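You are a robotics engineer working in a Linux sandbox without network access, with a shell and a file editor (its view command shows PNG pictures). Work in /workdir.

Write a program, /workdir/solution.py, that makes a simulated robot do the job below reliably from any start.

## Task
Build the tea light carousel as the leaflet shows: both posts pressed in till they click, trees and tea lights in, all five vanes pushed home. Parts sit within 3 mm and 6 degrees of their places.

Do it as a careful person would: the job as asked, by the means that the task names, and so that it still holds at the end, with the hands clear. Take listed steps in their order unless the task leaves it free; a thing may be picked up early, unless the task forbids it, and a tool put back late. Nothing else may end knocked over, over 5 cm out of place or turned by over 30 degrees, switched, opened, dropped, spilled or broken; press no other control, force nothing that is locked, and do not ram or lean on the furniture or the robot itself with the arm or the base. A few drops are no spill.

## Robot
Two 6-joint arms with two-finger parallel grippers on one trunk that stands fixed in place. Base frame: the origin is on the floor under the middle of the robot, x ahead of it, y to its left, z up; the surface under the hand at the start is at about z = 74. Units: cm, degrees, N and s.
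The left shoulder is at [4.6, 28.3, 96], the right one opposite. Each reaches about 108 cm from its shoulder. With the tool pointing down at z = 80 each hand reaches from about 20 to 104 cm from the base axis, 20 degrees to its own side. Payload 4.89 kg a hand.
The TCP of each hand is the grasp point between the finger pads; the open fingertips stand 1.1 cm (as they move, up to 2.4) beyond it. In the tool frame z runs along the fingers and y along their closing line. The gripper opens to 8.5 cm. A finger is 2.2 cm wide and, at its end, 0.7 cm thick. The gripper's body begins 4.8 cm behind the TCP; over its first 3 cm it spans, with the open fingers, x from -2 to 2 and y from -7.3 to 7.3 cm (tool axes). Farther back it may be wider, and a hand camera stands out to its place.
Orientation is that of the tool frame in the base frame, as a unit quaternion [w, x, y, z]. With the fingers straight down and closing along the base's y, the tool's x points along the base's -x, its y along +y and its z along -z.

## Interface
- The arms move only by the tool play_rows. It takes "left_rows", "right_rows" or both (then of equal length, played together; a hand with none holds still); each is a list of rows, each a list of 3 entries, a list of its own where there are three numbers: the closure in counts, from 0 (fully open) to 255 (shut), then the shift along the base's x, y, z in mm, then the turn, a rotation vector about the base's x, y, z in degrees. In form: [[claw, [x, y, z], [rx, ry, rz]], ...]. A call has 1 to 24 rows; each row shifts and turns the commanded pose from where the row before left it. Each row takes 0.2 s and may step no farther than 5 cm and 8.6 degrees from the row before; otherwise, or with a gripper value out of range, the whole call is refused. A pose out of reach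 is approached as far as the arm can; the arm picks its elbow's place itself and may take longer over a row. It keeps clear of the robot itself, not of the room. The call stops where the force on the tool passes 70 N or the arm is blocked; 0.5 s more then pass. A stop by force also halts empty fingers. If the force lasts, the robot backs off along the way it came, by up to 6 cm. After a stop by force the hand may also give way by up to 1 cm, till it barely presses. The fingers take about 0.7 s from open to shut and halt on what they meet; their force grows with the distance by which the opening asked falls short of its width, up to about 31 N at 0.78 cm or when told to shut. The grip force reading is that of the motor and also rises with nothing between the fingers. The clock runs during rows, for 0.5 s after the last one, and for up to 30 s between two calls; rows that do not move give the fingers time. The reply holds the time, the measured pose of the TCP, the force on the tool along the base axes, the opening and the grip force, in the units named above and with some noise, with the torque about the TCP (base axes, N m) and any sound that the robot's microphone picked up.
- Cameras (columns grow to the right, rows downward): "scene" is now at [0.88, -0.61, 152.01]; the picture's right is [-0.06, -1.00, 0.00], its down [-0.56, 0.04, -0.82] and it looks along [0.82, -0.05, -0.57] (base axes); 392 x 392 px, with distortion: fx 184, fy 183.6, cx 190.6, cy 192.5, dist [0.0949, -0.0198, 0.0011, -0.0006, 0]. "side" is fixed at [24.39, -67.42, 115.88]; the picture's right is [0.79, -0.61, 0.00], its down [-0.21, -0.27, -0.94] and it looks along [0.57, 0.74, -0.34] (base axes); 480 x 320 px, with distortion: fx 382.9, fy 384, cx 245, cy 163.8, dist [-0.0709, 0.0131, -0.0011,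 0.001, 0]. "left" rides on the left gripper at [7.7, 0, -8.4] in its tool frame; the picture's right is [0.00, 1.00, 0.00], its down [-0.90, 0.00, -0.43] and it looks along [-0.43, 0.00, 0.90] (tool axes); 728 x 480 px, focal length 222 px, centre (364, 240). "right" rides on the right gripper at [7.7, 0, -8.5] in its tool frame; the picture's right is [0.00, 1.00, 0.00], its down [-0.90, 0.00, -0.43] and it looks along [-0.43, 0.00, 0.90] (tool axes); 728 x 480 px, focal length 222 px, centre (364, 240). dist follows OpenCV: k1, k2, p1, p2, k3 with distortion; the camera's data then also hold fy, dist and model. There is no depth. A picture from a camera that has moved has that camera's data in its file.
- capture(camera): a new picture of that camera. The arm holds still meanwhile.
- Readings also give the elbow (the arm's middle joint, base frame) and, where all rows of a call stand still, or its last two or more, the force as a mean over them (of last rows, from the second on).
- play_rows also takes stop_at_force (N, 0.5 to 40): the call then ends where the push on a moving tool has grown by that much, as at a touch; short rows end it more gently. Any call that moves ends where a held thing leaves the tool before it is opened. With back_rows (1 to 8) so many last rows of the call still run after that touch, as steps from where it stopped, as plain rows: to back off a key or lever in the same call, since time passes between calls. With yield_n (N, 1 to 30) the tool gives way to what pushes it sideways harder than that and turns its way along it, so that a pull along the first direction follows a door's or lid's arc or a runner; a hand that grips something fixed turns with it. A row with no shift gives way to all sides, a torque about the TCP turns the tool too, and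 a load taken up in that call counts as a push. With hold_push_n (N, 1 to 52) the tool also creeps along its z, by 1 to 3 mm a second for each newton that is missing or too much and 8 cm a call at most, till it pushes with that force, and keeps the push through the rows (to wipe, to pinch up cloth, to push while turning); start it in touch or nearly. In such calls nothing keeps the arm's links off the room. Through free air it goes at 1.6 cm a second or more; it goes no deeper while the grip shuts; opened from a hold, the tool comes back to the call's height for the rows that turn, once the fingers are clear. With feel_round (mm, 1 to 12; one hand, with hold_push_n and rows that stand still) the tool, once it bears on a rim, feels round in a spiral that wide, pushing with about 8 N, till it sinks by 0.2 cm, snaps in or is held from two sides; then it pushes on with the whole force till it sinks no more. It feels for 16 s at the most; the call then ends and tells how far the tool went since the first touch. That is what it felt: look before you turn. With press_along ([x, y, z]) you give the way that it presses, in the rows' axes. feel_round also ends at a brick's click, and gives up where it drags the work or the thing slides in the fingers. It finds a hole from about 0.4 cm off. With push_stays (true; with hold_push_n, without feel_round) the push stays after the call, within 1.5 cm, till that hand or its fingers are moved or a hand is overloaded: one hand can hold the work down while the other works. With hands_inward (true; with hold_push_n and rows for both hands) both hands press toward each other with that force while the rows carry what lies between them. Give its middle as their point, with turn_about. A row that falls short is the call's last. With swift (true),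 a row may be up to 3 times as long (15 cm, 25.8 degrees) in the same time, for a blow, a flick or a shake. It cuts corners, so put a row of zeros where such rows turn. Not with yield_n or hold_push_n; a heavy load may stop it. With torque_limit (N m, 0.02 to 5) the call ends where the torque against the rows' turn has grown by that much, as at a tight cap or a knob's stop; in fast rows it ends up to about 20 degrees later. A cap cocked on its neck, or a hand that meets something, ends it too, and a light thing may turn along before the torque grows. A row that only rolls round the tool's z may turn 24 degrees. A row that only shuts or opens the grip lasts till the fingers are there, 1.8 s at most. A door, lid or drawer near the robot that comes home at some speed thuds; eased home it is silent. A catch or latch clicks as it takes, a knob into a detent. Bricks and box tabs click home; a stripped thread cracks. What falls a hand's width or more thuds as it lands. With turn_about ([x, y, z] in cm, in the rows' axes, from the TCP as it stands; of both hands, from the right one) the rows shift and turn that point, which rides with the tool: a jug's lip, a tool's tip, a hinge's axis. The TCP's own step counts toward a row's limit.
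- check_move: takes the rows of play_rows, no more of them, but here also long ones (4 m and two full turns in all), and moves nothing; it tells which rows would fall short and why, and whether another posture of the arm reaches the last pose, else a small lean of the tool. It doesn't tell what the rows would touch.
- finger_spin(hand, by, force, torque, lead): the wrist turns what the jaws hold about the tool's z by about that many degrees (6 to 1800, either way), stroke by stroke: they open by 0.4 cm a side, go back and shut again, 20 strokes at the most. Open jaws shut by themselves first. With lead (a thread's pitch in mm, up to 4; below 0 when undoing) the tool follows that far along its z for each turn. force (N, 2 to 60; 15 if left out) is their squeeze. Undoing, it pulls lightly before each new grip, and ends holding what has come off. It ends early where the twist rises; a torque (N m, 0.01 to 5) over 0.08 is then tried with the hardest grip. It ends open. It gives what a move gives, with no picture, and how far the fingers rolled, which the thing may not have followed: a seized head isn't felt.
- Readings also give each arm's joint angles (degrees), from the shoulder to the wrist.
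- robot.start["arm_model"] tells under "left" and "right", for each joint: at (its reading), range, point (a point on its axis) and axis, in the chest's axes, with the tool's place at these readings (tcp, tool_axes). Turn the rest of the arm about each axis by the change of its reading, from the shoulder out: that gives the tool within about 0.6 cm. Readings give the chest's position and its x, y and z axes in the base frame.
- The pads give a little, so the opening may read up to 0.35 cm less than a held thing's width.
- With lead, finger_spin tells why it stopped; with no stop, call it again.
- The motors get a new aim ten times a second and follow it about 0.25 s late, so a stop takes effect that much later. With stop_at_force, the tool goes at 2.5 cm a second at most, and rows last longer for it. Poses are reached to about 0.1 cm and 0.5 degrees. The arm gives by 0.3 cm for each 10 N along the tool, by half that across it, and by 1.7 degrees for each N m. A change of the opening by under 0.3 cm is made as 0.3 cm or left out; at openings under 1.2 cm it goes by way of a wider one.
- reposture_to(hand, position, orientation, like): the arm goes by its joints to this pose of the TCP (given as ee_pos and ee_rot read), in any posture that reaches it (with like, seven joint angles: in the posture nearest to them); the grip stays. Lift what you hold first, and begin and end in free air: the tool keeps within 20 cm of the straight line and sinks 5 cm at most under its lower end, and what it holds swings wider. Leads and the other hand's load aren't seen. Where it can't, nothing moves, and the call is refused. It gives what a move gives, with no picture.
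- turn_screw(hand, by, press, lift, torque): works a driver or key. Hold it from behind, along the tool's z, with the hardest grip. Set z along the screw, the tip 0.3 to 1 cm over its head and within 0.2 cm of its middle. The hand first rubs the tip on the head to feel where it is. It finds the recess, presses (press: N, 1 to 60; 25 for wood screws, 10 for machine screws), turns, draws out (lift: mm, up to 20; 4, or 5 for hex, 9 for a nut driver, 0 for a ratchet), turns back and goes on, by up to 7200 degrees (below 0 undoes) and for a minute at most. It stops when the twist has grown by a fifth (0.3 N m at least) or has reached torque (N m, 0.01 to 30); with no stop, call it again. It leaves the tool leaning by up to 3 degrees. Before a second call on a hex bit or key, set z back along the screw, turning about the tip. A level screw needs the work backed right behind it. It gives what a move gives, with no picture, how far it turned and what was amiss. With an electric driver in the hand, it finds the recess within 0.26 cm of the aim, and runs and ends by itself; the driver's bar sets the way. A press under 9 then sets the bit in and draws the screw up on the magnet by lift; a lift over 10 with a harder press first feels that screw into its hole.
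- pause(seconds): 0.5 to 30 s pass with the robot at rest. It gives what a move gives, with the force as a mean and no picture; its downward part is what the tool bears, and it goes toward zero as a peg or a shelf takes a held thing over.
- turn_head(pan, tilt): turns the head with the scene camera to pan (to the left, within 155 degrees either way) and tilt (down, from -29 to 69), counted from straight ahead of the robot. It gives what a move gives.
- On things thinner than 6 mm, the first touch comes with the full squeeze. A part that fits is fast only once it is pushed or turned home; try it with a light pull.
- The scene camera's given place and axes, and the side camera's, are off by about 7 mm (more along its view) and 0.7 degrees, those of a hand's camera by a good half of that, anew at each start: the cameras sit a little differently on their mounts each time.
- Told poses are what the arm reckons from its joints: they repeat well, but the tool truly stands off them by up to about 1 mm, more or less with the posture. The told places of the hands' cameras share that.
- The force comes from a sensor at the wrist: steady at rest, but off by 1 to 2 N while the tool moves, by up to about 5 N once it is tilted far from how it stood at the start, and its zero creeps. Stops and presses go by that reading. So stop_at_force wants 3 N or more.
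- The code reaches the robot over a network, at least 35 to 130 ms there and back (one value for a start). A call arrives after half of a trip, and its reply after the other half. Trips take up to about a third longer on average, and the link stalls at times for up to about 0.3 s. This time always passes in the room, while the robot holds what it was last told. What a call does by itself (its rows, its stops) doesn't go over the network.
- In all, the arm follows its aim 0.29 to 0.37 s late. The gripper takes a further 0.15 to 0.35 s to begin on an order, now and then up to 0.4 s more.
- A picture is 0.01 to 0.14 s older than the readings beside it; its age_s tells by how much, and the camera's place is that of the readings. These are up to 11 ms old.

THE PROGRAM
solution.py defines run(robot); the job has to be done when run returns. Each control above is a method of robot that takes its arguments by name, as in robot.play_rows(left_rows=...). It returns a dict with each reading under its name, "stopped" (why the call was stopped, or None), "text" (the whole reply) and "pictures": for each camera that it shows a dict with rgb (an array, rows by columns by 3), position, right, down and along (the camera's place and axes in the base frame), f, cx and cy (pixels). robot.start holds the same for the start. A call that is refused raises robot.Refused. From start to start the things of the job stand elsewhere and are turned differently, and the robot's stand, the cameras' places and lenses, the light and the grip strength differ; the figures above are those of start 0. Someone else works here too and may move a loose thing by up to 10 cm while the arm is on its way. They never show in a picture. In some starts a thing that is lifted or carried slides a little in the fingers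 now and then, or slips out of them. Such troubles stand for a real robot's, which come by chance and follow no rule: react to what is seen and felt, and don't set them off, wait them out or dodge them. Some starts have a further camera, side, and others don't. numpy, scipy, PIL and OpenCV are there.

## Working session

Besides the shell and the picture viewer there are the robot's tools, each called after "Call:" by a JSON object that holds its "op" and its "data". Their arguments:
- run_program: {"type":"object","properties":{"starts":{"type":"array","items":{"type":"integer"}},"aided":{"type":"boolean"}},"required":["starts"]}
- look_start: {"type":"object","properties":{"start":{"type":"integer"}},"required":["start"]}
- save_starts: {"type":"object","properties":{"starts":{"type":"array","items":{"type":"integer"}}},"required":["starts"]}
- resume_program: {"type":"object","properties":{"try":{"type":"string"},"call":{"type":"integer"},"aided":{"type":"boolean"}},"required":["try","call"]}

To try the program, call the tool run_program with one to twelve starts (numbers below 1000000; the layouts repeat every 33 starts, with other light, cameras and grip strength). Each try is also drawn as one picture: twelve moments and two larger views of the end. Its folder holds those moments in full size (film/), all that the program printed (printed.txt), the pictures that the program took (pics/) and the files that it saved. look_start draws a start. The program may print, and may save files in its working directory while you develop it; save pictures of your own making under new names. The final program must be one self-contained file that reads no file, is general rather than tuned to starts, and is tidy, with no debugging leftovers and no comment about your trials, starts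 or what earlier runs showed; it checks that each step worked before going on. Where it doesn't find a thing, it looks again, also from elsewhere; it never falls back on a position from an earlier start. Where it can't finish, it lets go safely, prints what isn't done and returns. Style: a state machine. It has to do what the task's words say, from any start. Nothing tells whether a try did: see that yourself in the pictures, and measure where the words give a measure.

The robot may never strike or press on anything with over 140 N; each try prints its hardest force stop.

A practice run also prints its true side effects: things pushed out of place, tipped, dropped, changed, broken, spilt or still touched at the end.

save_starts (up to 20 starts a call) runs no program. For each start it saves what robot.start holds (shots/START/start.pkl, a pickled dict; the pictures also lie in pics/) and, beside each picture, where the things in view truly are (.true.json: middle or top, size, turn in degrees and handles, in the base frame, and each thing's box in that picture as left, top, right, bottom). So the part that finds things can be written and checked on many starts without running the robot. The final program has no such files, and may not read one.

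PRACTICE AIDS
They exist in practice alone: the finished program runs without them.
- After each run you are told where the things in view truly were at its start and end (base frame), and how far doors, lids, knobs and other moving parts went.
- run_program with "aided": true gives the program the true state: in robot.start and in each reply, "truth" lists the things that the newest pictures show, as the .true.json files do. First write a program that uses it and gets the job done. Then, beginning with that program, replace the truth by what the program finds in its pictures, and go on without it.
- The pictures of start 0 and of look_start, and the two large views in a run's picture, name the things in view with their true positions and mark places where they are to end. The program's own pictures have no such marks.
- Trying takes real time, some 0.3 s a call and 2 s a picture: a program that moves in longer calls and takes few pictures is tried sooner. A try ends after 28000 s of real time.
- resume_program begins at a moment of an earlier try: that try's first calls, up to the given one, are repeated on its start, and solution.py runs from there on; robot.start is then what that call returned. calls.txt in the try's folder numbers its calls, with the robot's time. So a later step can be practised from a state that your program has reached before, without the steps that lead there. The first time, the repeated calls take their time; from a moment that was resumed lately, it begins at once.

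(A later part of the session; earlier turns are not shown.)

View /workdir/v/o.png

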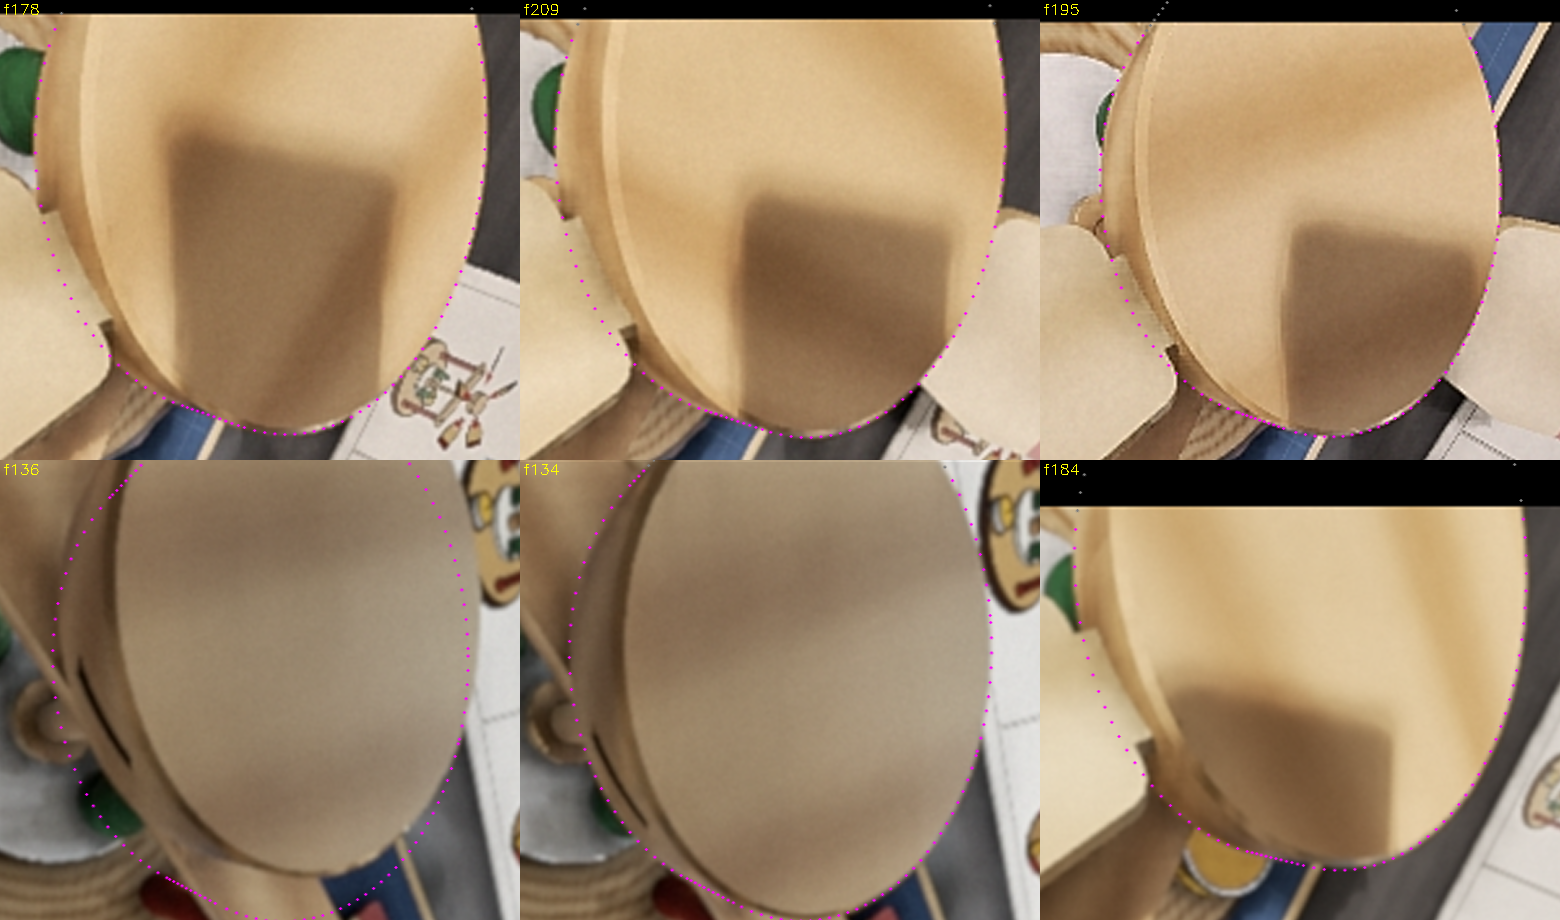

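```bash
cd /workdir/src; wc -l *.py | tail -40; cat mk.sh; cat h_job.py
```

```text
    11 t_level.py
    23 t_nudge.py
    18 t_out.py
    15 t_pf.py
    63 t_plan.py
    13 t_push.py
    13 t_rack.py
    15 t_rad.py
     7 t_reach.py
    18 t_route.py
    22 t_route2.py
    13 t_short.py
    12 t_shove.py
     8 t_sup.py
    21 t_survey.py
    28 t_sw.py
    24 t_tab.py
    15 t_tilt.py
     5 t_v2.py
    15 t_v3.py
    19 t_v4.py
     9 t_v5.py
     7 t_vane.py
    14 t_vane2.py
     7 t_x.py
    14 t_yaw.py
    28 x10.py
    19 x2.py
    29 x3.py
    27 x4.py
    33 x5.py
    10 x6.py
    15 x7.py
    33 x8.py
    16 x9.py
    42 x_lib.py
    50 x_lib2.py
   133 x_lib3.py
   101 z_debug.py
  4181 total
cd /workdir/src; cat {a_head,b_shapes,c_view,d_find,e_room,f_arm,g_plan,h_job}.py > ../solution.py
if [ "$1" != final ]; then cat z_debug.py >> ../solution.py; [ -n "$1" ] && sed -i "s/^RESUME = None/RESUME = ('$1', $2)/" ../solution.py; fi
python3 -m py_compile ../solution.py && wc -l ../solution.py



# --------------------------------------------------------------------------- the job

MAX_SETBACKS = 10          # in a row, without a further part going home
MAX_PUSHES = 7             # on one vane
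MAX_STEPS, MAX_BINDS = 50, 8    # of a vane's tab on its way into the slot
TAB_STEP = 0.125
OVERVIEWS = ((55, 32, 106), (62, 20, 112), (50, 42, 112))
SURVEY_SPOTS = ((-18, 38), (-2, 33), (-2, 17), (-18, 20), (-18, 3), (-2, 2))
SURVEY_SHIFTS = ((0, 0, 30), (5, 6, 27), (-5, -4, 27))
SEARCH_ORDER = ("turntable", "bridge", "hub", "vane", "tree", "light", "post", "spindle")
PLAY = {"base": ((0.4, 0.4, 0.1), 0.03, 3.0), "turntable": (0.1, 0.5, 10.0),
        "spindle": (0.02, 0.3, 0.1), "hub": ((0.35, 0.35, 0.1), 3.0, 10.0)}
SLIPS = [frame(turn([0, angle, 0]), (x, 0, z)) for angle in (0, -10, 10) for x in (0, -0.6, 0.6) for z in (0, -0.6, 0.6)]
PEG_NUDGES = 0.13 * np.array(sorted(((i + j / 2, 0.87 * j) for i in range(-5, 6) for j in range(-2, 3)),
                                    key=lambda nudge: np.hypot(nudge[0] / 2.3 - 0.03, nudge[1]))[:23])
TAB_SWEEPS = ((0.05, -0.02, 0.0), (0.65, -0.1, -0.5), (0.45, 0.1, -0.5), (1.0, -0.3, -0.3), (0.45, -0.2, -0.5))    # top, aside, bottom
DELICATE = ("light", "vane")                  # parts that bear only a very light push
SHORTFALLS = {"tree": 0.35, "post": 0.45}     # a part that stops farther than this from its seat has missed it; else 0.3
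LEAD_IN = 0.25             # the gap from which a part is felt into its seat
SLOT_BEARING = -58.0       # where the next slot is turned to
HANDY_BEARING = -90.0      # the middle of the right arm's range round the hub
LAST_BEARINGS = (-18.0, -90.0, -162.0)    # where the leaflet shows vanes


class State(Enum):
    FIND_BOARD = auto()    # take a first look over the table
    SURVEY = auto()        # take pictures of the whole board
    IDENTIFY = auto()      # find the base and the loose parts in them
    CALIBRATE = auto()     # find out how the cameras sit on the hands
    CHOOSE = auto()        # settle on the next part, its seat, the arm and the grasp
    AIM = auto()           # measure where the seat is
    FIND = auto()          # measure where the part is
    SHOVE = auto()         # slide a part that cannot be gripped into the open
    PICK = auto()          # grip the part and lift it
    TRANSPORT = auto()     # take it to just before its seat
    ALIGN = auto()         # line it up by a picture of both
    INSERT = auto()        # feel it into the seat
    PRESS = auto()         # press a post in till it clicks
    FIND_SLOT = auto()     # slide a vane's tab over the hub till it sinks into the slot
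    EASE_IN = auto()       # push the tab on, giving way wherever it binds
    WITHDRAW = auto()      # draw it back for another try
    TURN_HUB = auto()      # turn the hub by the held vane, and push that home
    RELEASE = auto()       # let go and draw back
    PRESS_ON_TOP = auto()  # press a post that the grip could not
    CHECK = auto()         # see whether the part sits in its place
    PUSH_HOME = auto()     # push in a vane that the fitting of later ones has jolted
    GAUGE = auto()         # measure how far the vanes stand out of their slots
    INSPECT = auto()       # see whether all parts still do
    AFTER_DROP = auto()    # draw the empty fingers back from a part that has slipped out
    RECOVER = auto()       # get ready for a fresh look after a setback
    FINISH = auto()        # let go, get the hands out of the way and report
    DONE = auto()


class Job:
    """The state machine; each state is the method of its name, which gives the next state."""

    def __init__(self, robot):
        self.robot, self.room = robot, Room()
        self.arms = [Arm(robot, hand, self.room) for hand in HANDS]
        self.seats = leaflet()
        self.base, self.hub = self.seats[0], self.seats[-1].bearer
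        self.part = self.seat = self.plan = self.spin = self.aimed = self.unloaded = None
        self.views = []
        self.calibrated = False
        self.setbacks = self.misses = self.record = 0

    def run(self, state=State.FIND_BOARD):
        while state is not State.DONE:
            state = self.step(state)

    def step(self, state):
        try:
            return getattr(self, state.name.lower())()
        except (Setback, self.robot.Refused) as setback:
            print(f"{state.name}: {setback}")
            self.setbacks += 1
            if isinstance(setback, Dropped):
                self.arm.held = None
            if self.setbacks > MAX_SETBACKS + 2:
                return State.DONE if state is State.FINISH else State.FINISH
            return State.AFTER_DROP if isinstance(setback, Dropped) else State.RECOVER

    # ----------------------------------------------------------------------- helpers

    def use(self, arm):
        """Makes arm the working one, with the other out of its way."""
        if arm is not self.arm:
            self.arm.park()
            self.arm = arm

    def loose(self, kind=None):
        built = self.base.load()
        return [part for part in self.room.parts if part not in built and kind in (None, part.kind)]

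    def can_grip(self, part):
        return bool(cheapest(Plan(arm, part) for arm in self.arms))

    def forget(self, part):
        self.room.parts = self.room.others(part)

    def refit(self, seat, parts, views, prior, spins=(0,), sigmas=WIDE, least=RECOGNISED):
        """Fits some parts as one with a seat's part, whose load moves along; gives the share of their edges that are seen."""
        pose = seat.part.pose
        shape = Group([Thing(part.kind, inverse(pose) @ part.pose) for part in parts])
        pose, support = best_fit(shape, [pose @ yawed(angle) for angle in spins], views, prior, sigmas, self.room.others(*parts))
        if support > least:
            seat.move(pose)
        return support

    def locate(self, seat, views):
        """Measures where a part that bears others is; tells whether it was seen."""
        parts, play = seat.body(), leeway(*PLAY[seat.kind])
        if seat is not self.hub:
            return self.refit(seat, parts, views, play) > RECOGNISED
        support = self.refit(seat, parts, views, play, range(-36, 36, 12), least=GLIMPSED)
        if 1 < len(parts) <= len(seat.borne):
            if support < 0.55:    # it may have spun farther
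                support = max(support, self.refit(seat, parts, views, play, range(36, 324, 12), least=max(support + 0.05, GLIMPSED)))
            if support > RECOGNISED:
                self.refit(seat, [seat.part], views, leeway(0.15, 1.5, 0.7), sigmas=WIDE[2:])
        return support > RECOGNISED

    def level_hub(self, share=1.0):
        """Takes the hub, which leans in its play, to be that much nearer to upright."""
        pose = self.hub.part.pose
        self.hub.move(blend(pose, yawed(heading(pose[:3, 0]), (*self.base.part.pose[:2, 3], pose[2, 3])), share))

    def locate_bearer(self, seat, views):
        """Measures the base and what bears a seat, unless that is the spindle, hidden under the hub."""
        seen = self.locate(self.base, views)
        if seat.bearer is self.base or (seat.kind == "hub" and seat.part):
            return seen
        return self.locate(seat.bearer, views)

    def look_at(self, part, farther=0.0):
        slant = 55.0 if part.kind in ("post", "spindle", "hub") else 38.0
        return self.arm.look(part.middle[None], 12.5 + 0.9 * np.linalg.norm(part.half) + farther, skip=[part], slant=slant)

    def weigh_up_grip(self, view):
        """Measures how the held part sits between the pads: as it was gripped, unless the picture clearly says otherwise."""
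        arm = self.arm
        pads = backed(view.tool, 0.7 - fingertip(arm.width))
        in_pads = inverse(pads) @ view.tool @ arm.as_gripped
        shape, others = Group([Thing(self.part.kind, in_pads)]), self.room.others(self.part)
        pose, support = fit(shape, pads, [view], leeway((0.04, 0.02, 0.03), (0.3, 0.25), 0.3, pads), FINE, others)
        for shift, tip, starts, margin in ((0.12, 3.0, SLIPS[:1], 0.05), (0.25, 8.0, SLIPS, 0.12)):
            if support < CERTAIN + 0.05 or (self.misses and len(starts) == 1):
                prior = leeway((shift, 0.02, shift), (tip / 8, tip), tip / 8, pads)
                slipped, backing = max((fit(shape, pads, [view], prior, WIDE[1:], others, pads @ slip) for slip in starts), key=lambda result: result[1])
                if backing > max(support + margin, RECOGNISED):
                    pose, support = slipped, backing
                    arm.as_gripped = inverse(view.tool) @ pose @ in_pads
        arm.in_hand = inverse(view.tool) @ pose @ in_pads if support > 0.3 else arm.as_gripped
        self.part.pose = view.tool @ arm.in_hand

    def tool_at(self, gap):
        """The tool's pose that puts the held part that far before its seat."""
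        return self.seat.drawn(gap) @ self.spin @ inverse(self.arm.in_hand)

    def shortfall(self):
        """How far the held part still is from its seat."""
        arm, seat = self.arm, self.seat
        self.part.pose, goal = arm.pose @ arm.in_hand, seat.goal
        if seat.kind == "tree" and seat.bearer:    # the turntable tips under the push
            turntable = seat.bearer.part
            tip = np.concatenate([0.015 * UP, unit(np.cross(UP, (goal - turntable.pose)[:3, 3]))])
            tipped = [nudged(turntable.pose, angle * tip) for angle in (0, 4, 8)]
            pose, support = best_fit(turntable.shape, tipped, [arm.picture()], leeway(0.07, 2.0), WIDE[2:], self.room.others(turntable))
            goal = (pose if support > 0.55 else tipped[-1]) @ seat.place
        return seat.way_out @ (self.part.pose - goal)[:3, 3]

    def aim_tab(self, by):
        """Aims the held vane's tab off by that much, taking the vane to have tipped between the pads."""
        _, sideways, upward = by @ self.seat.goal[:3, :3]
        grip = frame(None, (VANE_GRIP, 0, 0))
        change = frame(turn([0, -np.degrees(upward / VANE_GRIP), 0]), (0, -sideways, 0))
        self.arm.in_hand = self.arm.in_hand @ grip @ change @ inverse(grip)

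    def step_tab(self, inward, across=0 * UP):
        """Moves the held vane's tab by one small step along its slot and across it."""
        gap = self.seat.way_out @ (self.arm.aim @ self.arm.in_hand - self.seat.goal)[:3, 3]
        self.aim_tab(across)
        self.arm.play([self.tool_at(gap - inward)], still=2)

    def load_on_tab(self):
        """The force with which the hub pushes the held vane back, and the one across the slot."""
        force = self.arm.force - self.unloaded
        push = force @ self.seat.way_out
        return push, force - push * self.seat.way_out

    def let_go(self):
        """Opens the fingers a little and draws them back."""
        arm = self.arm
        arm.held = None
        arm.relax()
        arm.grip(max(arm.width, HOLDS[self.part.kind].width) + SLACK)
        arm.slide(backed(arm.aim, APPROACH))

    def pushes_on(self, seat):
        """Each arm's best push on the outer end of a post or a vane."""
        end = (VANE_LENGTH + 3, 0, 0) if seat.kind == "vane" else (POST_LENGTH + 3) * UP
        return [Push(arm, seat.part, carry(seat.part.pose, end), -3 * seat.way_out, seat.kind == "vane") for arm in self.arms]

    def get_ready(self, pushes):
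        """Takes the shut fingers to the start of the easiest of some pushes, and gives that."""
        for push in sorted(pushes, key=lambda push: push.cost + (push.arm is not self.arm)):
            if np.isfinite(push.cost):
                self.use(push.arm)
                self.arm.grip(0)
                if self.arm.travel(push.tool):
                    return push
        raise Setback(f"the {pushes[0].part.kind} cannot be reached for a push")

    def sits_home(self, seat, views):
        """Looks for a seat's part near its place. Gives whether it is there, and its pose unless it was not seen."""
        part, others = seat.part, self.room.others(seat.part)
        play = leeway((0.1, 0.1, 0.005), 0.05) if seat.kind == "light" else leeway(0.06, 1.5)
        pose, support = fit(part.shape, seat.rest, views, play, WIDE[2:], others)
        if not seat.home or support < 0.5:
            elsewhere, backing = settle(part.kind, part.pose, views, others)
            if backing > support + 0.07:
                pose, support = elsewhere, backing
        return support > RECOGNISED and seat.holds(pose), pose if support > RECOGNISED else None

    def verify(self, seat):
        """Takes a close look at a seat's part, and tells whether it is home. If not, it is noted as loose or lost."""
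        part = seat.part
        for farther in (0.0, 5.0):
            views = self.look_at(part, farther)
            self.locate_bearer(seat, views)
            home, pose = self.sits_home(seat, views)
            if home:
                seat.home, part.pose = True, seat.rest if seat.tight else pose
                return True
        seat.home = False
        if pose is None:
            self.forget(part)
        else:
            part.pose = pose
        if pose is None or seat.kind != "vane" or seat.misfit(pose)[0] > SLOT_DEPTH:
            seat.vacate()
        return False

    def gauge_vanes(self):
        """Looks at the hub from above, and notes which of the fitted vanes stand out of their slots."""
        hub, others = self.hub.part, self.room.others
        views = self.arm.look(hub.middle[None], 21.0, skip=self.hub.load(), slant=30.0)
        supports = {seat: 0.0 for seat in self.hub.borne if seat.part}
        for seat in supports:
            seat.part.pose = seat.rest
        self.locate(self.base, views)
        seen = self.locate(self.hub, views)
        for _ in range(2):
            for seat in supports:
                guesses = [shifted(seat.rest, out * seat.way_out) for out in (0.0, 0.5, 1.0)]
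                prior = leeway((0.3, 0.1, 0.1), (2.0, 1.5), 1.0, seat.rest)
                seat.part.pose, supports[seat] = best_fit(seat.part.shape, guesses, views, prior, WIDE[2:], others(seat.part))
< truncated lines 307-518 >
...in shoves(self.room, part):
            pushes = [Push(arm, part, spot, way) for arm in self.arms]
            part.pose = shifted(rest, way)
            helps = cheapest(pushes) and self.can_grip(part)
            part.pose = rest
            if helps:
                start, arm = self.get_ready(pushes).tool, self.arm
                arm.feel(shifted(start, way), 0.3, 10.0)
                back = shifted(arm.pose, -0.7 * unit(way))
                part.pose = shifted(rest, (back - start)[:3, 3])
                arm.arrive(line(arm.aim, back, 0.4) + line(back, shifted(back, APPROACH * UP), 1.0))
                self.room.settle(part, self.look_at(part, 3.0))
                return State.CHOOSE
        raise Setback(f"the {part.kind} cannot be gripped where it lies")

    def pick(self):
        arm, part, seat, hold = self.arm, self.part, self.seat, HOLDS[self.part.kind]
        plan = cheapest([Plan(arm, part, seat)])
        if not plan:
            self.setbacks += 1
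            return State.CHOOSE
        part.pose = plan.pose
        arm.set_fingers(hold.width + SLACK)
        if not arm.travel(backed(part.pose @ plan.grasp, APPROACH)):
            raise Setback(f"there is no clear way to the {part.kind}")
        view, others = arm.picture(), self.room.others(part)
        pose, support = fit(part.shape, part.pose, [view], leeway(0.1, 1.0), FINE, others)
        if support < 0.35:
            if not seat.part:
                self.forget(part)
            raise Setback(f"the {part.kind} is no longer there")
        part.pose = fit(part.shape, part.pose, self.views + [view], leeway(0.1, 1.0), FINE, others)[0]
        grasp = part.pose @ plan.grasp
        if not arm.feel(grasp, 0.4, 6.0) and apart(arm.pose, grasp)[0] > 0.3:
            arm.slide(backed(grasp, APPROACH))
            raise Setback(f"the fingers met something on their way to the {part.kind}")
        arm.grip(hold.closed)
        if not hold.least < arm.width < hold.width + 0.35:
            self.let_go()
            raise Setback(f"the fingers did not close on the {part.kind} as they should")
        arm.held = part
        arm.in_hand = arm.as_gripped = shifted(inverse(plan.grasp), carry(inverse(arm.pose), grasp[:3, 3]) * [1, 0, 1])
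        if seat.part:
            self.spin = np.eye(4)
            return State.TURN_HUB
        near_seat = seat.bearer and np.linalg.norm(part.middle - carry(seat.goal, part.centre)) < 2.5
        way = (seat.depth + HOVER) * seat.way_out if near_seat else 2.5 * UP
        arm.slide(shifted(arm.aim, way), 0.5)
        self.weigh_up_grip(arm.picture())
        return State.TRANSPORT

    def transport(self):
        arm, seat = self.arm, self.seat
        spins = HOLDS[seat.kind].spins
        spins = spins[::len(spins) // seat.symmetry]
        grasps = spins @ inverse(arm.in_hand)
        rolls = arm.kinematics.solve(seat.goal @ grasps)[0][:, 5] - arm.kinematics.solve(arm.aim)[0][5]
        costs = delivery_strain(arm, self.part, grasps, seat, give=0.25) + np.abs(rolls) / 200
        for index in np.argsort(costs)[:min(4, np.isfinite(costs).sum())]:
            self.spin = spins[index]
            if arm.travel(self.tool_at(seat.depth + HOVER + 1.5)):
                return State.ALIGN
        raise Setback(f"there is no clear way for the {seat.kind}")

    def align(self):
        arm, seat = self.arm, self.seat
        arm.slide(self.tool_at(seat.depth + HOVER), 0.5)
        view = arm.picture()
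        self.weigh_up_grip(view)
        if seat.bearer and seat.kind != "hub":
            shift = 0.1 if self.misses else 0.03
            seat.bearer.move(self.aimed)
            parts = [seat.bearer.part] if seat.kind == "vane" else seat.bearer.body()
            if self.refit(seat.bearer, parts, [view], leeway((shift, shift, 0.008), 0.15, 0.5), sigmas=WIDE[2:]) < 0.3:
                raise Setback(f"the {seat.bearer.kind} is not where it was")
        return State.FIND_SLOT if seat.bearer is self.hub else State.INSERT

    def insert(self):
        arm, seat = self.arm, self.seat
        closing = self.tool_at(0)[:3, 1]
        nudges = (PEG_NUDGES + arm.bias) @ [np.cross(closing, seat.way_out), closing]
        if seat.kind == "tree" and seat.bearer:    # the hole moves outward as the turntable tips under the push
            nudges += 0.07 * yawed(seat.bearing)[:3, 0]
        hover, lead_in, beyond = (shifted(self.tool_at(gap), nudges[self.misses]) for gap in (seat.depth + HOVER, seat.depth + LEAD_IN, -1.2))
        arm.clicked = False
        if arm.arrive(line(arm.aim, hover, 0.5) + line(hover, lead_in, 0.4), touch=4.0):
            if seat.kind in DELICATE:
                arm.probe(beyond, 0.1, arm.force)
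            else:
                arm.feel(beyond, 0.15, 4.0)
        short, before = self.shortfall(), np.inf
        allowed = SHORTFALLS.get(seat.kind, 0.3) + kept_off(seat.kind, inverse(arm.in_hand)) / 2
        while allowed < short < before - 0.1 and seat.kind not in ("tree", *DELICATE):    # it may only have grazed the rim
            arm.feel(beyond, 0.15, 9.0 if short < seat.depth - 0.25 else 4.0)
            short, before = self.shortfall(), short
        if not seat.bearer:
            return State.RELEASE
        if short < allowed:
            arm.bias += 0.7 * PEG_NUDGES[self.misses]
            return State.PRESS if seat.kind == "post" else State.RELEASE
        if short > seat.depth + 0.35:    # the part is farther from the camera than it seemed to be
            sight = (self.part.pose - arm.pose @ arm.eye.mount)[:3, 3]
            arm.as_gripped = inverse(arm.pose) @ shifted(self.part.pose, sight * (seat.depth - short) / (sight @ seat.way_out))
        arm.slide(shifted(arm.aim, (max(seat.depth - short, 0) + HOVER) * seat.way_out), 0.4)
        self.misses += 1
        if self.misses == len(nudges):
            raise Setback(f"the {seat.kind} does not go in")
        return State.ALIGN

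    def press(self):
        arm = self.arm
        for pose in line(arm.aim, shifted(arm.aim, -1.8 * self.seat.way_out), 0.2):
            if not arm.clicked:
                arm.play([pose], still=2)
        return State.RELEASE

    def find_slot(self):
        arm, seat = self.arm, self.seat
        height, aside, bottom = TAB_SWEEPS[self.misses]
        self.aim_tab(height * UP + aside * np.cross(UP, seat.way_out))
        hover, lead_in = (self.tool_at(seat.depth + gap) for gap in (HOVER, LEAD_IN))
        if not arm.arrive(line(arm.aim, hover, 0.5) + line(hover, lead_in, 0.4), touch=4.0):
            return State.WITHDRAW
        self.unloaded, rim = arm.force, None
        for _ in range(MAX_STEPS):
            depth, (push, across) = seat.depth - self.shortfall(), self.load_on_tab()
            if depth > (0.62 if rim is None else min(rim + 0.17, 0.83)) or across @ UP > 2.2:
                return State.EASE_IN
            if push > LIGHT_PUSH:
                rim, height = depth, height - 0.06
                if height < bottom:
                    break
                self.step_tab(-0.04 * (push > 1.8), -0.06 * UP)
                continue
            if rim is None and depth < 0.05:    # still in free air, so the arm's own error can be trimmed
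                arm.aim = blend(arm.aim, arm.pose, 0.5)
            self.step_tab(TAB_STEP)
        return State.WITHDRAW

    def ease_in(self):
        binds = 0
        for _ in range(MAX_STEPS):
            short, (push, across) = self.shortfall(), self.load_on_tab()
            if short < -1.0:    # the tab has passed the hub by
                break
            if push < LIGHT_PUSH:
                self.step_tab(TAB_STEP)
                continue
            if binds == MAX_BINDS or (short < 0.3 and np.linalg.norm(across) < 1.2):
                return State.TURN_HUB if short < 0.3 else State.WITHDRAW
            binds += 1
            give = min(0.06 * np.linalg.norm(across), 0.12)
            if give < 0.05:
                self.level_hub(0.35)
            self.step_tab(-0.04 * (push > 1.8), give * unit(across))
        return State.WITHDRAW

    def withdraw(self):
        arm, seat = self.arm, self.seat
        clear = shifted(arm.aim, max(seat.depth + LEAD_IN - self.shortfall(), 0) * seat.way_out)
        arm.arrive(line(arm.aim, clear, 0.08) + line(clear, shifted(clear, (HOVER - LEAD_IN) * seat.way_out), 0.3))
        self.misses += 1
        if self.misses == len(TAB_SWEEPS):
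            raise Setback("the vane does not go in")
        return State.ALIGN

    def turn_hub(self):
        arm, seat, hub = self.arm, self.seat, self.hub
        seat.part, seat.home, self.part.pose = self.part, True, seat.goal
        self.level_hub()
        turns = np.arange(-99, 100, 3)
        hubs = np.array([hub.part.pose @ yawed(angle) for angle in turns])
        tools = hubs @ seat.place @ inverse(arm.in_hand)
        steps = np.array([backed(tools, by) for by in (0, APPROACH)])
        blocked = turns[np.isinf(strain(arm, steps, HOLDS["vane"].width + SLACK, hub.load())) & (turns != 0)]
        limits = blocked[blocked < 0].max(initial=-102) + 3, blocked[blocked > 0].min(initial=102) - 3
        wishes = [wrap(SLOT_BEARING - slot.bearing) for slot in hub.borne if not slot.home]
        wishes = wishes or [wrap(bearing - seat.bearing) for bearing in LAST_BEARINGS]
        angle = np.clip(min(wishes, key=lambda wish: abs(wish - np.clip(wish, *limits))), *limits)
        poses = line(arm.aim, self.tool_at(0), 0.2, 1.5)
        for pose in line(hub.part.pose, hub.part.pose @ yawed(angle), 1.0, 3.0):
            hub.move(pose)
            poses.append(self.tool_at(0))
        arm.play(poses, still=2)
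        arm.probe(self.tool_at(-0.9), 0.12, arm.force)
        arm.play(line(arm.aim, shifted(arm.pose, 0.33 * seat.way_out), 0.1))
        return State.RELEASE

    def release(self):
        self.let_go()
        if not self.seat.bearer:
            self.setbacks += 1
            return State.CHOOSE
        return State.CHECK

    def check(self):
        seat = self.seat
        seat.part, self.part.pose = self.part, seat.rest
        seat.home = seat.kind == "post" and self.arm.clicked
        if not seat.home and not self.verify(seat):
            raise Setback(f"the {seat.kind} is not in its place")
        if seat.kind == "post" and not self.arm.clicked and not seat.pushes:
            return State.PRESS_ON_TOP
        fitted = len(self.base.load())
        self.setbacks = 0 if fitted > self.record else self.setbacks + 1
        self.record = max(self.record, fitted)
        jolted = seat.kind == "vane" and self.misses and not all(slot.part for slot in self.hub.borne)
        return State.GAUGE if jolted else State.CHOOSE

    def press_on_top(self):
        start, arm = self.get_ready(self.pushes_on(self.seat)).tool, self.arm
        arm.clicked = False
        for force in (20.0, 30.0, 40.0):
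            if not arm.clicked:
                arm.feel(shifted(start, -6.0 * UP), 0.25, force)
        arm.slide(start)
        if not arm.clicked:
            print("the post took a full push without a click")
        self.seat.pushes += 1
        return State.CHECK

    def push_home(self):
        seat, balls = self.seat, gripper_balls(0)
        start = self.get_ready(self.pushes_on(seat)).tool
        arm, goal = self.arm, shifted(start, -4.6 * seat.way_out)
        poses = line(arm.aim, goal, 0.1)
        gaps = np.array([seat.part.clearance(carry(pose, balls[:, :3]), balls[:, 3]).min() for pose in poses])
        arm.slide(poses[np.argmax(gaps < 0.4)], 0.4)
        rest = arm.force
        arm.probe(goal, 0.08, rest)
        rise = seat.goal[:3, :3] @ (0, 0.6, 0.4)    # a sagging vane jams in its slot till its tip is raised
        arm.play(line(arm.aim, shifted(arm.aim, rise + 0.04 * seat.way_out), 0.12), still=2)
        arm.probe(shifted(goal, rise), 0.08, rest)
        arm.play(line(arm.aim, shifted(arm.aim, 0.7 * seat.way_out), 0.08))
        arm.arrive(line(arm.aim, start, 0.5) + line(start, shifted(start, APPROACH * UP), 1.0))
        return State.GAUGE

    def gauge(self):
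        fitted = len(self.base.load())
        self.gauge_vanes()
        if len(self.base.load()) < fitted:
            raise Setback("a fitted part has come off")
        return State.FINISH if all(seat.home for seat in self.seats) else State.CHOOSE

    # ----------------------------------------------------------------------- the end, and setbacks

    def inspect(self):
        views = self.arm.look(carry(self.base.part.pose, circle(4.0, 2.5, 4)), 24.0, skip=[self.base.part], slant=55.0)
        if not self.locate(self.base, views):
            return State.SURVEY
        for seat in self.seats:
            if seat.part and seat.kind == "turntable":
                self.locate(seat, views)
            elif seat.part and seat.kind in ("tree", "light") and not self.sits_home(seat, views)[0]:
                self.verify(seat)
        if self.hub.part:
            self.gauge_vanes()
        if not all(seat.part for seat in self.seats):
            return State.SURVEY
        return State.FINISH if all(seat.home for seat in self.seats) else State.CHOOSE

    def recover(self):
        arm = self.arm
        if not self.calibrated:
            return State.FIND_BOARD if self.setbacks < MAX_SETBACKS else State.FINISH
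        if arm.held and self.seat.part is arm.held:
            return State.RELEASE
        if arm.held:
            grasps = HOLDS[self.part.kind].spins @ inverse(arm.in_hand)
            places = [place for place in resting_places(self.room, self.part) if np.isfinite(delivery_strain(arm, self.part, grasps, place)).any()]
            if not places:
                return State.FINISH
            self.seat, self.misses = places[(self.setbacks - 1) % len(places)], 0
            return State.TRANSPORT
        if self.setbacks >= MAX_SETBACKS:
            return State.FINISH
        return State.INSPECT if self.seats[2].part and self.setbacks == 1 else State.SURVEY

    def after_drop(self):
        part, seat = self.part, self.seat
        part.pose = self.arm.pose @ self.arm.in_hand
        self.let_go()
        if seat.bearer and seat.misfit(part.pose)[0] < seat.depth + HOVER + 0.5:
            return State.CHECK
        self.forget(part)
        return State.RECOVER

    def finish(self):
        undone = [seat.kind for seat in self.seats[1:] if not seat.home]
        print("not fitted: " + ", ".join(undone) if undone else "the carousel is built")
        arm = self.arm
        if arm.held:
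            middle = carry(arm.aim @ arm.in_hand, arm.held.centre)
            for spot in roomy_spots(self.room, arm.held):
                if arm.travel(shifted(arm.aim, spot + 12 * UP - middle)):
                    break
            arm.feel(shifted(arm.aim, -25 * UP), 0.3, 4.0)
            self.let_go()
        arm.park()
        return State.DONE


def run(robot):
    Job(robot).run()
```

```bash
cd /workdir/src; sed -n 225,450p h_job.py
```

```text
            elsewhere, backing = settle(part.kind, part.pose, views, others)
            if backing > support + 0.07:
                pose, support = elsewhere, backing
        return support > RECOGNISED and seat.holds(pose), pose if support > RECOGNISED else None

    def verify(self, seat):
        """Takes a close look at a seat's part, and tells whether it is home. If not, it is noted as loose or lost."""
        part = seat.part
        for farther in (0.0, 5.0):
            views = self.look_at(part, farther)
            self.locate_bearer(seat, views)
            home, pose = self.sits_home(seat, views)
            if home:
                seat.home, part.pose = True, seat.rest if seat.tight else pose
                return True
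        seat.home = False
        if pose is None:
            self.forget(part)
        else:
            part.pose = pose
        if pose is None or seat.kind != "vane" or seat.misfit(pose)[0] > SLOT_DEPTH:
            seat.vacate()
        return False

    def gauge_vanes(self):
        """Looks at the hub from above, and notes which of the fitted vanes stand out of their slots."""
        hub, others = self.hub.part, self.room.others
        views = self.arm.look(hub.middle[None], 21.0, skip=self.hub.load(), slant=30.0)
        supports = {seat: 0.0 for seat in self.hub.borne if seat.part}
        for seat in supports:
            seat.part.pose = seat.rest
        self.locate(self.base, views)
        seen = self.locate(self.hub, views)
        for _ in range(2):
            for seat in supports:
                guesses = [shifted(seat.rest, out * seat.way_out) for out in (0.0, 0.5, 1.0)]
                prior = leeway((0.3, 0.1, 0.1), (2.0, 1.5), 1.0, seat.rest)
                seat.part.pose, supports[seat] = best_fit(seat.part.shape, guesses, views, prior, WIDE[2:], others(seat.part))
            hub.pose = fit(hub.shape, hub.pose, views, leeway(0.15, 0.05), WIDE[2:], others(hub))[0]
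        if not seen and max(supports.values(), default=0.0) <= 0.55 and not self.verify(self.hub):
            return
        for seat, support in supports.items():
            allowed = min(0.13 + 0.03 * seat.pushes, 0.22) if len(supports) == len(self.hub.borne) else 0.35
            seat.home = support > 0.55 and seat.standout < allowed
        for seat, support in supports.items():
            if support <= 0.55:
                self.verify(seat)

    # ----------------------------------------------------------------------- finding things

    def find_board(self):
        self.views = []
        for arm in self.arms:
            arm.park()
        for arm in self.arms:
            self.use(arm)
            places = np.roll(OVERVIEWS, -self.setbacks, 0) * [1, arm.side, 1]
            views = arm.picture_from([frame(tool_turn(0, 10), place) for place in places])
            arm.eye.balance(views)
            self.views += views
        if not self.room.find_board(self.views):
            raise Setback("the board was not found")
        return State.SURVEY

    def survey(self):
        self.views = []
        dx, dy, height = SURVEY_SHIFTS[self.setbacks % len(SURVEY_SHIFTS)]
        for arm in sorted(self.arms, key=lambda arm: arm is not self.arm):
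            self.use(arm)
            arm.set_fingers(FULL_WIDTH)
            R, views = tool_turn(-10 * arm.side, 15), []
            for x, y in SURVEY_SPOTS:
                pose = frame(R, carry(self.room.board.pose, (x + dx, (y + dy) * arm.side, height)) - R @ MOUNT[:3, 3])
                views += arm.picture_from([shifted(pose, (-back, 0, up)) for back in (0, 4, 9, 15) for up in (0, 4, 8)])
            arm.eye.balance(views)
            self.views += views
        return State.IDENTIFY

    def identify(self):
        room, views = self.room, self.views
        votes = room.votes_round_board(views, 19.0, 46.0)
        if not self.calibrated:
            room.map_clutter(views)
            self.base.part = Thing("base", self.spot_base(votes))
            room.parts = [self.base.part]
            for kind in ("tree", "post"):
                room.identify(kind, 2, votes, views)
            return State.CALIBRATE
        self.follow_base(votes)
        for part in self.loose():
            self.forget(part)
            if room.settle(part, nearest(views, part.middle)) > CERTAIN and room.could_hold(part):
                room.parts.append(part)
        missing = []
        for kind in SEARCH_ORDER:
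            count = sum(seat.kind == kind and not seat.part for seat in self.seats) - len(self.loose(kind))
            if count and kind == "spindle":
                for view in views:
                    view.overlook(room.board, [part for part in room.parts if part.kind in ("bridge", "vane")])
                votes = room.votes_round_board(views, 19.0, 46.0)
            if count and len(room.identify(kind, count, votes, views)) < count:
                missing.append(kind)
        for seat in self.seats:
            if not seat.part and seat.bearer.part and seat.kind != "post":
                seat.part = next((part for part in self.loose(seat.kind) if seat.holds(part.pose)), None)
                seat.home = bool(seat.part)
        if missing and self.setbacks < 2:
            raise Setback("not found: " + ", ".join(missing))
        return State.CHOOSE

    def spot_base(self, votes):
        """The base's rough pose: the one among the places of its colours that shows the most of its edges."""
        fits = [fit(SHAPES["base"], pose, nearest(self.views, pose[:3, 3]), leeway(0.7, 0.03, 4.0), WIDE)
                for pose in islice(votes.search("base"), 3)]
        pose, support = max(fits, key=lambda result: result[1], default=(None, 0.0))
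        if support < 0.15:
            raise Setback("the base was not found")
        return frame(pose[:3, :3], (*pose[:2, 3], self.room.mat + BASE_RISE))

    def follow_base(self, votes):
        """Makes sure where the base is, also if it has been moved."""
        before = self.base.part.pose
        if self.locate(self.base, nearest(self.views, before[:3, 3])):
            return
        for pose in islice(votes.search("base"), 5):
            turned = wrap(heading(pose[:3, 0]) - heading(before[:3, 0]), 180)
            self.base.move(frame(turn([0, 0, turned]) @ before[:3, :3], (*pose[:2, 3], before[2, 3])))
            if self.locate(self.base, nearest(self.views, pose[:3, 3])):
                return
        self.base.move(before)
        raise Setback("the base was not found")

    def calibrate(self):
        base, heights = self.base.part, []
        for arm in sorted(self.arms, key=lambda arm: arm is not self.arm):
            self.use(arm)
            views = arm.look(carry(base.pose, [UP / 2]), 18.0, count=5, skip=[base], slant=30.0, rolling=True)
            arm.eye.mount = MOUNT.copy()
            if len(views) < 4 or fit_mount(arm.eye, [base], views) < RECOGNISED:
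                arm.eye.mount = MOUNT.copy()
                raise Setback("the base did not show as it should")
            heights.append(base.pose[2, 3])
        self.room.table = np.mean(heights) - BASE_RISE - MAT_RISE
        self.room.find_board(self.views)
        self.room.map_clutter(self.views)
        self.room.parts = [base]
        self.calibrated = self.base.home = True
        return State.IDENTIFY

    # ----------------------------------------------------------------------- planning

    def choose(self):
        seats = [seat for seat in self.seats if not seat.home]
        if not seats:
            return State.INSPECT
        seat, proud = seats[0], [seat for seat in seats if seat.part]
        if seat.kind == "vane":
            seat = max(proud, key=lambda seat: seat.standout) if proud else min(seats, key=lambda seat: abs(wrap(seat.bearing - HANDY_BEARING)))
        if self.setbacks >= MAX_SETBACKS or seat.pushes >= MAX_PUSHES:
            return State.FINISH
        if seat.part:
            self.seat = seat
            seat.pushes += 1
            if seat.pushes % 4 and cheapest(self.pushes_on(seat)):
                return State.PUSH_HOME
            self.plan = cheapest(Plan(arm, seat.part, seat) for arm in self.arms)
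        else:
            self.plan = self.plan_for([seat] if seat.kind == "vane" else [other for other in seats if other.kind == seat.kind])
        if not self.plan and seat.kind == "vane" and abs(wrap(SLOT_BEARING - seat.bearing)) > 20:
            self.plan = self.plan_to_turn(seat)
        if not self.plan:
            self.part = next((part for part in self.loose(seat.kind) if not self.can_grip(part)), None)
            if not self.part:
                raise Setback(f"there is no way to fit a {seat.kind}")
            self.use(min(self.arms, key=lambda arm: np.linalg.norm(arm.kinematics.shoulder - self.part.middle)))
            return State.FIND
        self.use(self.plan.arm)
        self.part, self.seat, self.misses = self.plan.part, self.plan.seat, 0
        return State.AIM if self.seat.bearer else State.FIND

    def plan_for(self, seats):
        """Pairs the loose parts with some like seats and gives a plan for the hardest pair that has one."""
        parts = self.loose(seats[0].kind)
        if not parts:
            raise Setback(f"no {seats[0].kind} was found")
        plans = [[cheapest(Plan(arm, part, seat) for arm in self.arms) for seat in seats] for part in parts]
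        costs = np.array([[plan.cost if plan else 1e3 for plan in row] for row in plans])
        for i, j in sorted(zip(*linear_sum_assignment(costs)), key=lambda pair: -costs[pair]):
            plan = plans[i][j] or self.plan_a_detour(parts[i], seats)
            if plan:
                return plan
        return None

    def plan_a_detour(self, part, seats):
        """A plan that puts a part down where it can be gripped in a way that suits one of the seats."""
        if all(np.isinf(delivery_strain(arm, part, HOLDS[part.kind].poses, seat)).all() for arm in self.arms for seat in seats):
            return None
        pose = part.pose
        for place in resting_places(self.room, part):
            first = cheapest(Plan(arm, part, place) for arm in self.arms)
            if first:
                part.pose = place.goal
                second = cheapest(Plan(arm, part, seat) for arm in self.arms for seat in seats)
                part.pose = pose
                if second:
                    return first
        return None

    def plan_to_turn(self, wanted):
        """A plan to grip the fitted vane that can bring the wanted slot farthest toward the arm."""
        sense = np.sign(wrap(SLOT_BEARING - wanted.bearing))
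        fitted = sorted((seat for seat in wanted.bearer.borne if seat.part), key=lambda seat: sense * wrap(seat.bearing - HANDY_BEARING))
        return next(filter(None, (cheapest([Plan(self.arms[1], seat.part, seat)]) for seat in fitted)), None)

    # ----------------------------------------------------------------------- fitting one part

    def aim(self):
        seat = self.seat
        spots = [seat.drawn(seat.depth)[:3, 3]]
        if seat.kind == "bridge":
            spots = carry(seat.drawn(seat.depth), [(-POST_SPAN, 0, 0), (POST_SPAN, 0, 0)])
        views = self.arm.look(np.array(spots), 17.0, skip=seat.bearer.body(), slant=55.0 if seat.kind in ("hub", "vane") else 38.0)
        if self.locate_bearer(seat, views):
            self.views, self.aimed = [], seat.bearer.part.pose
            return State.PICK if seat.part else State.FIND
        if seat.kind != "vane":
```

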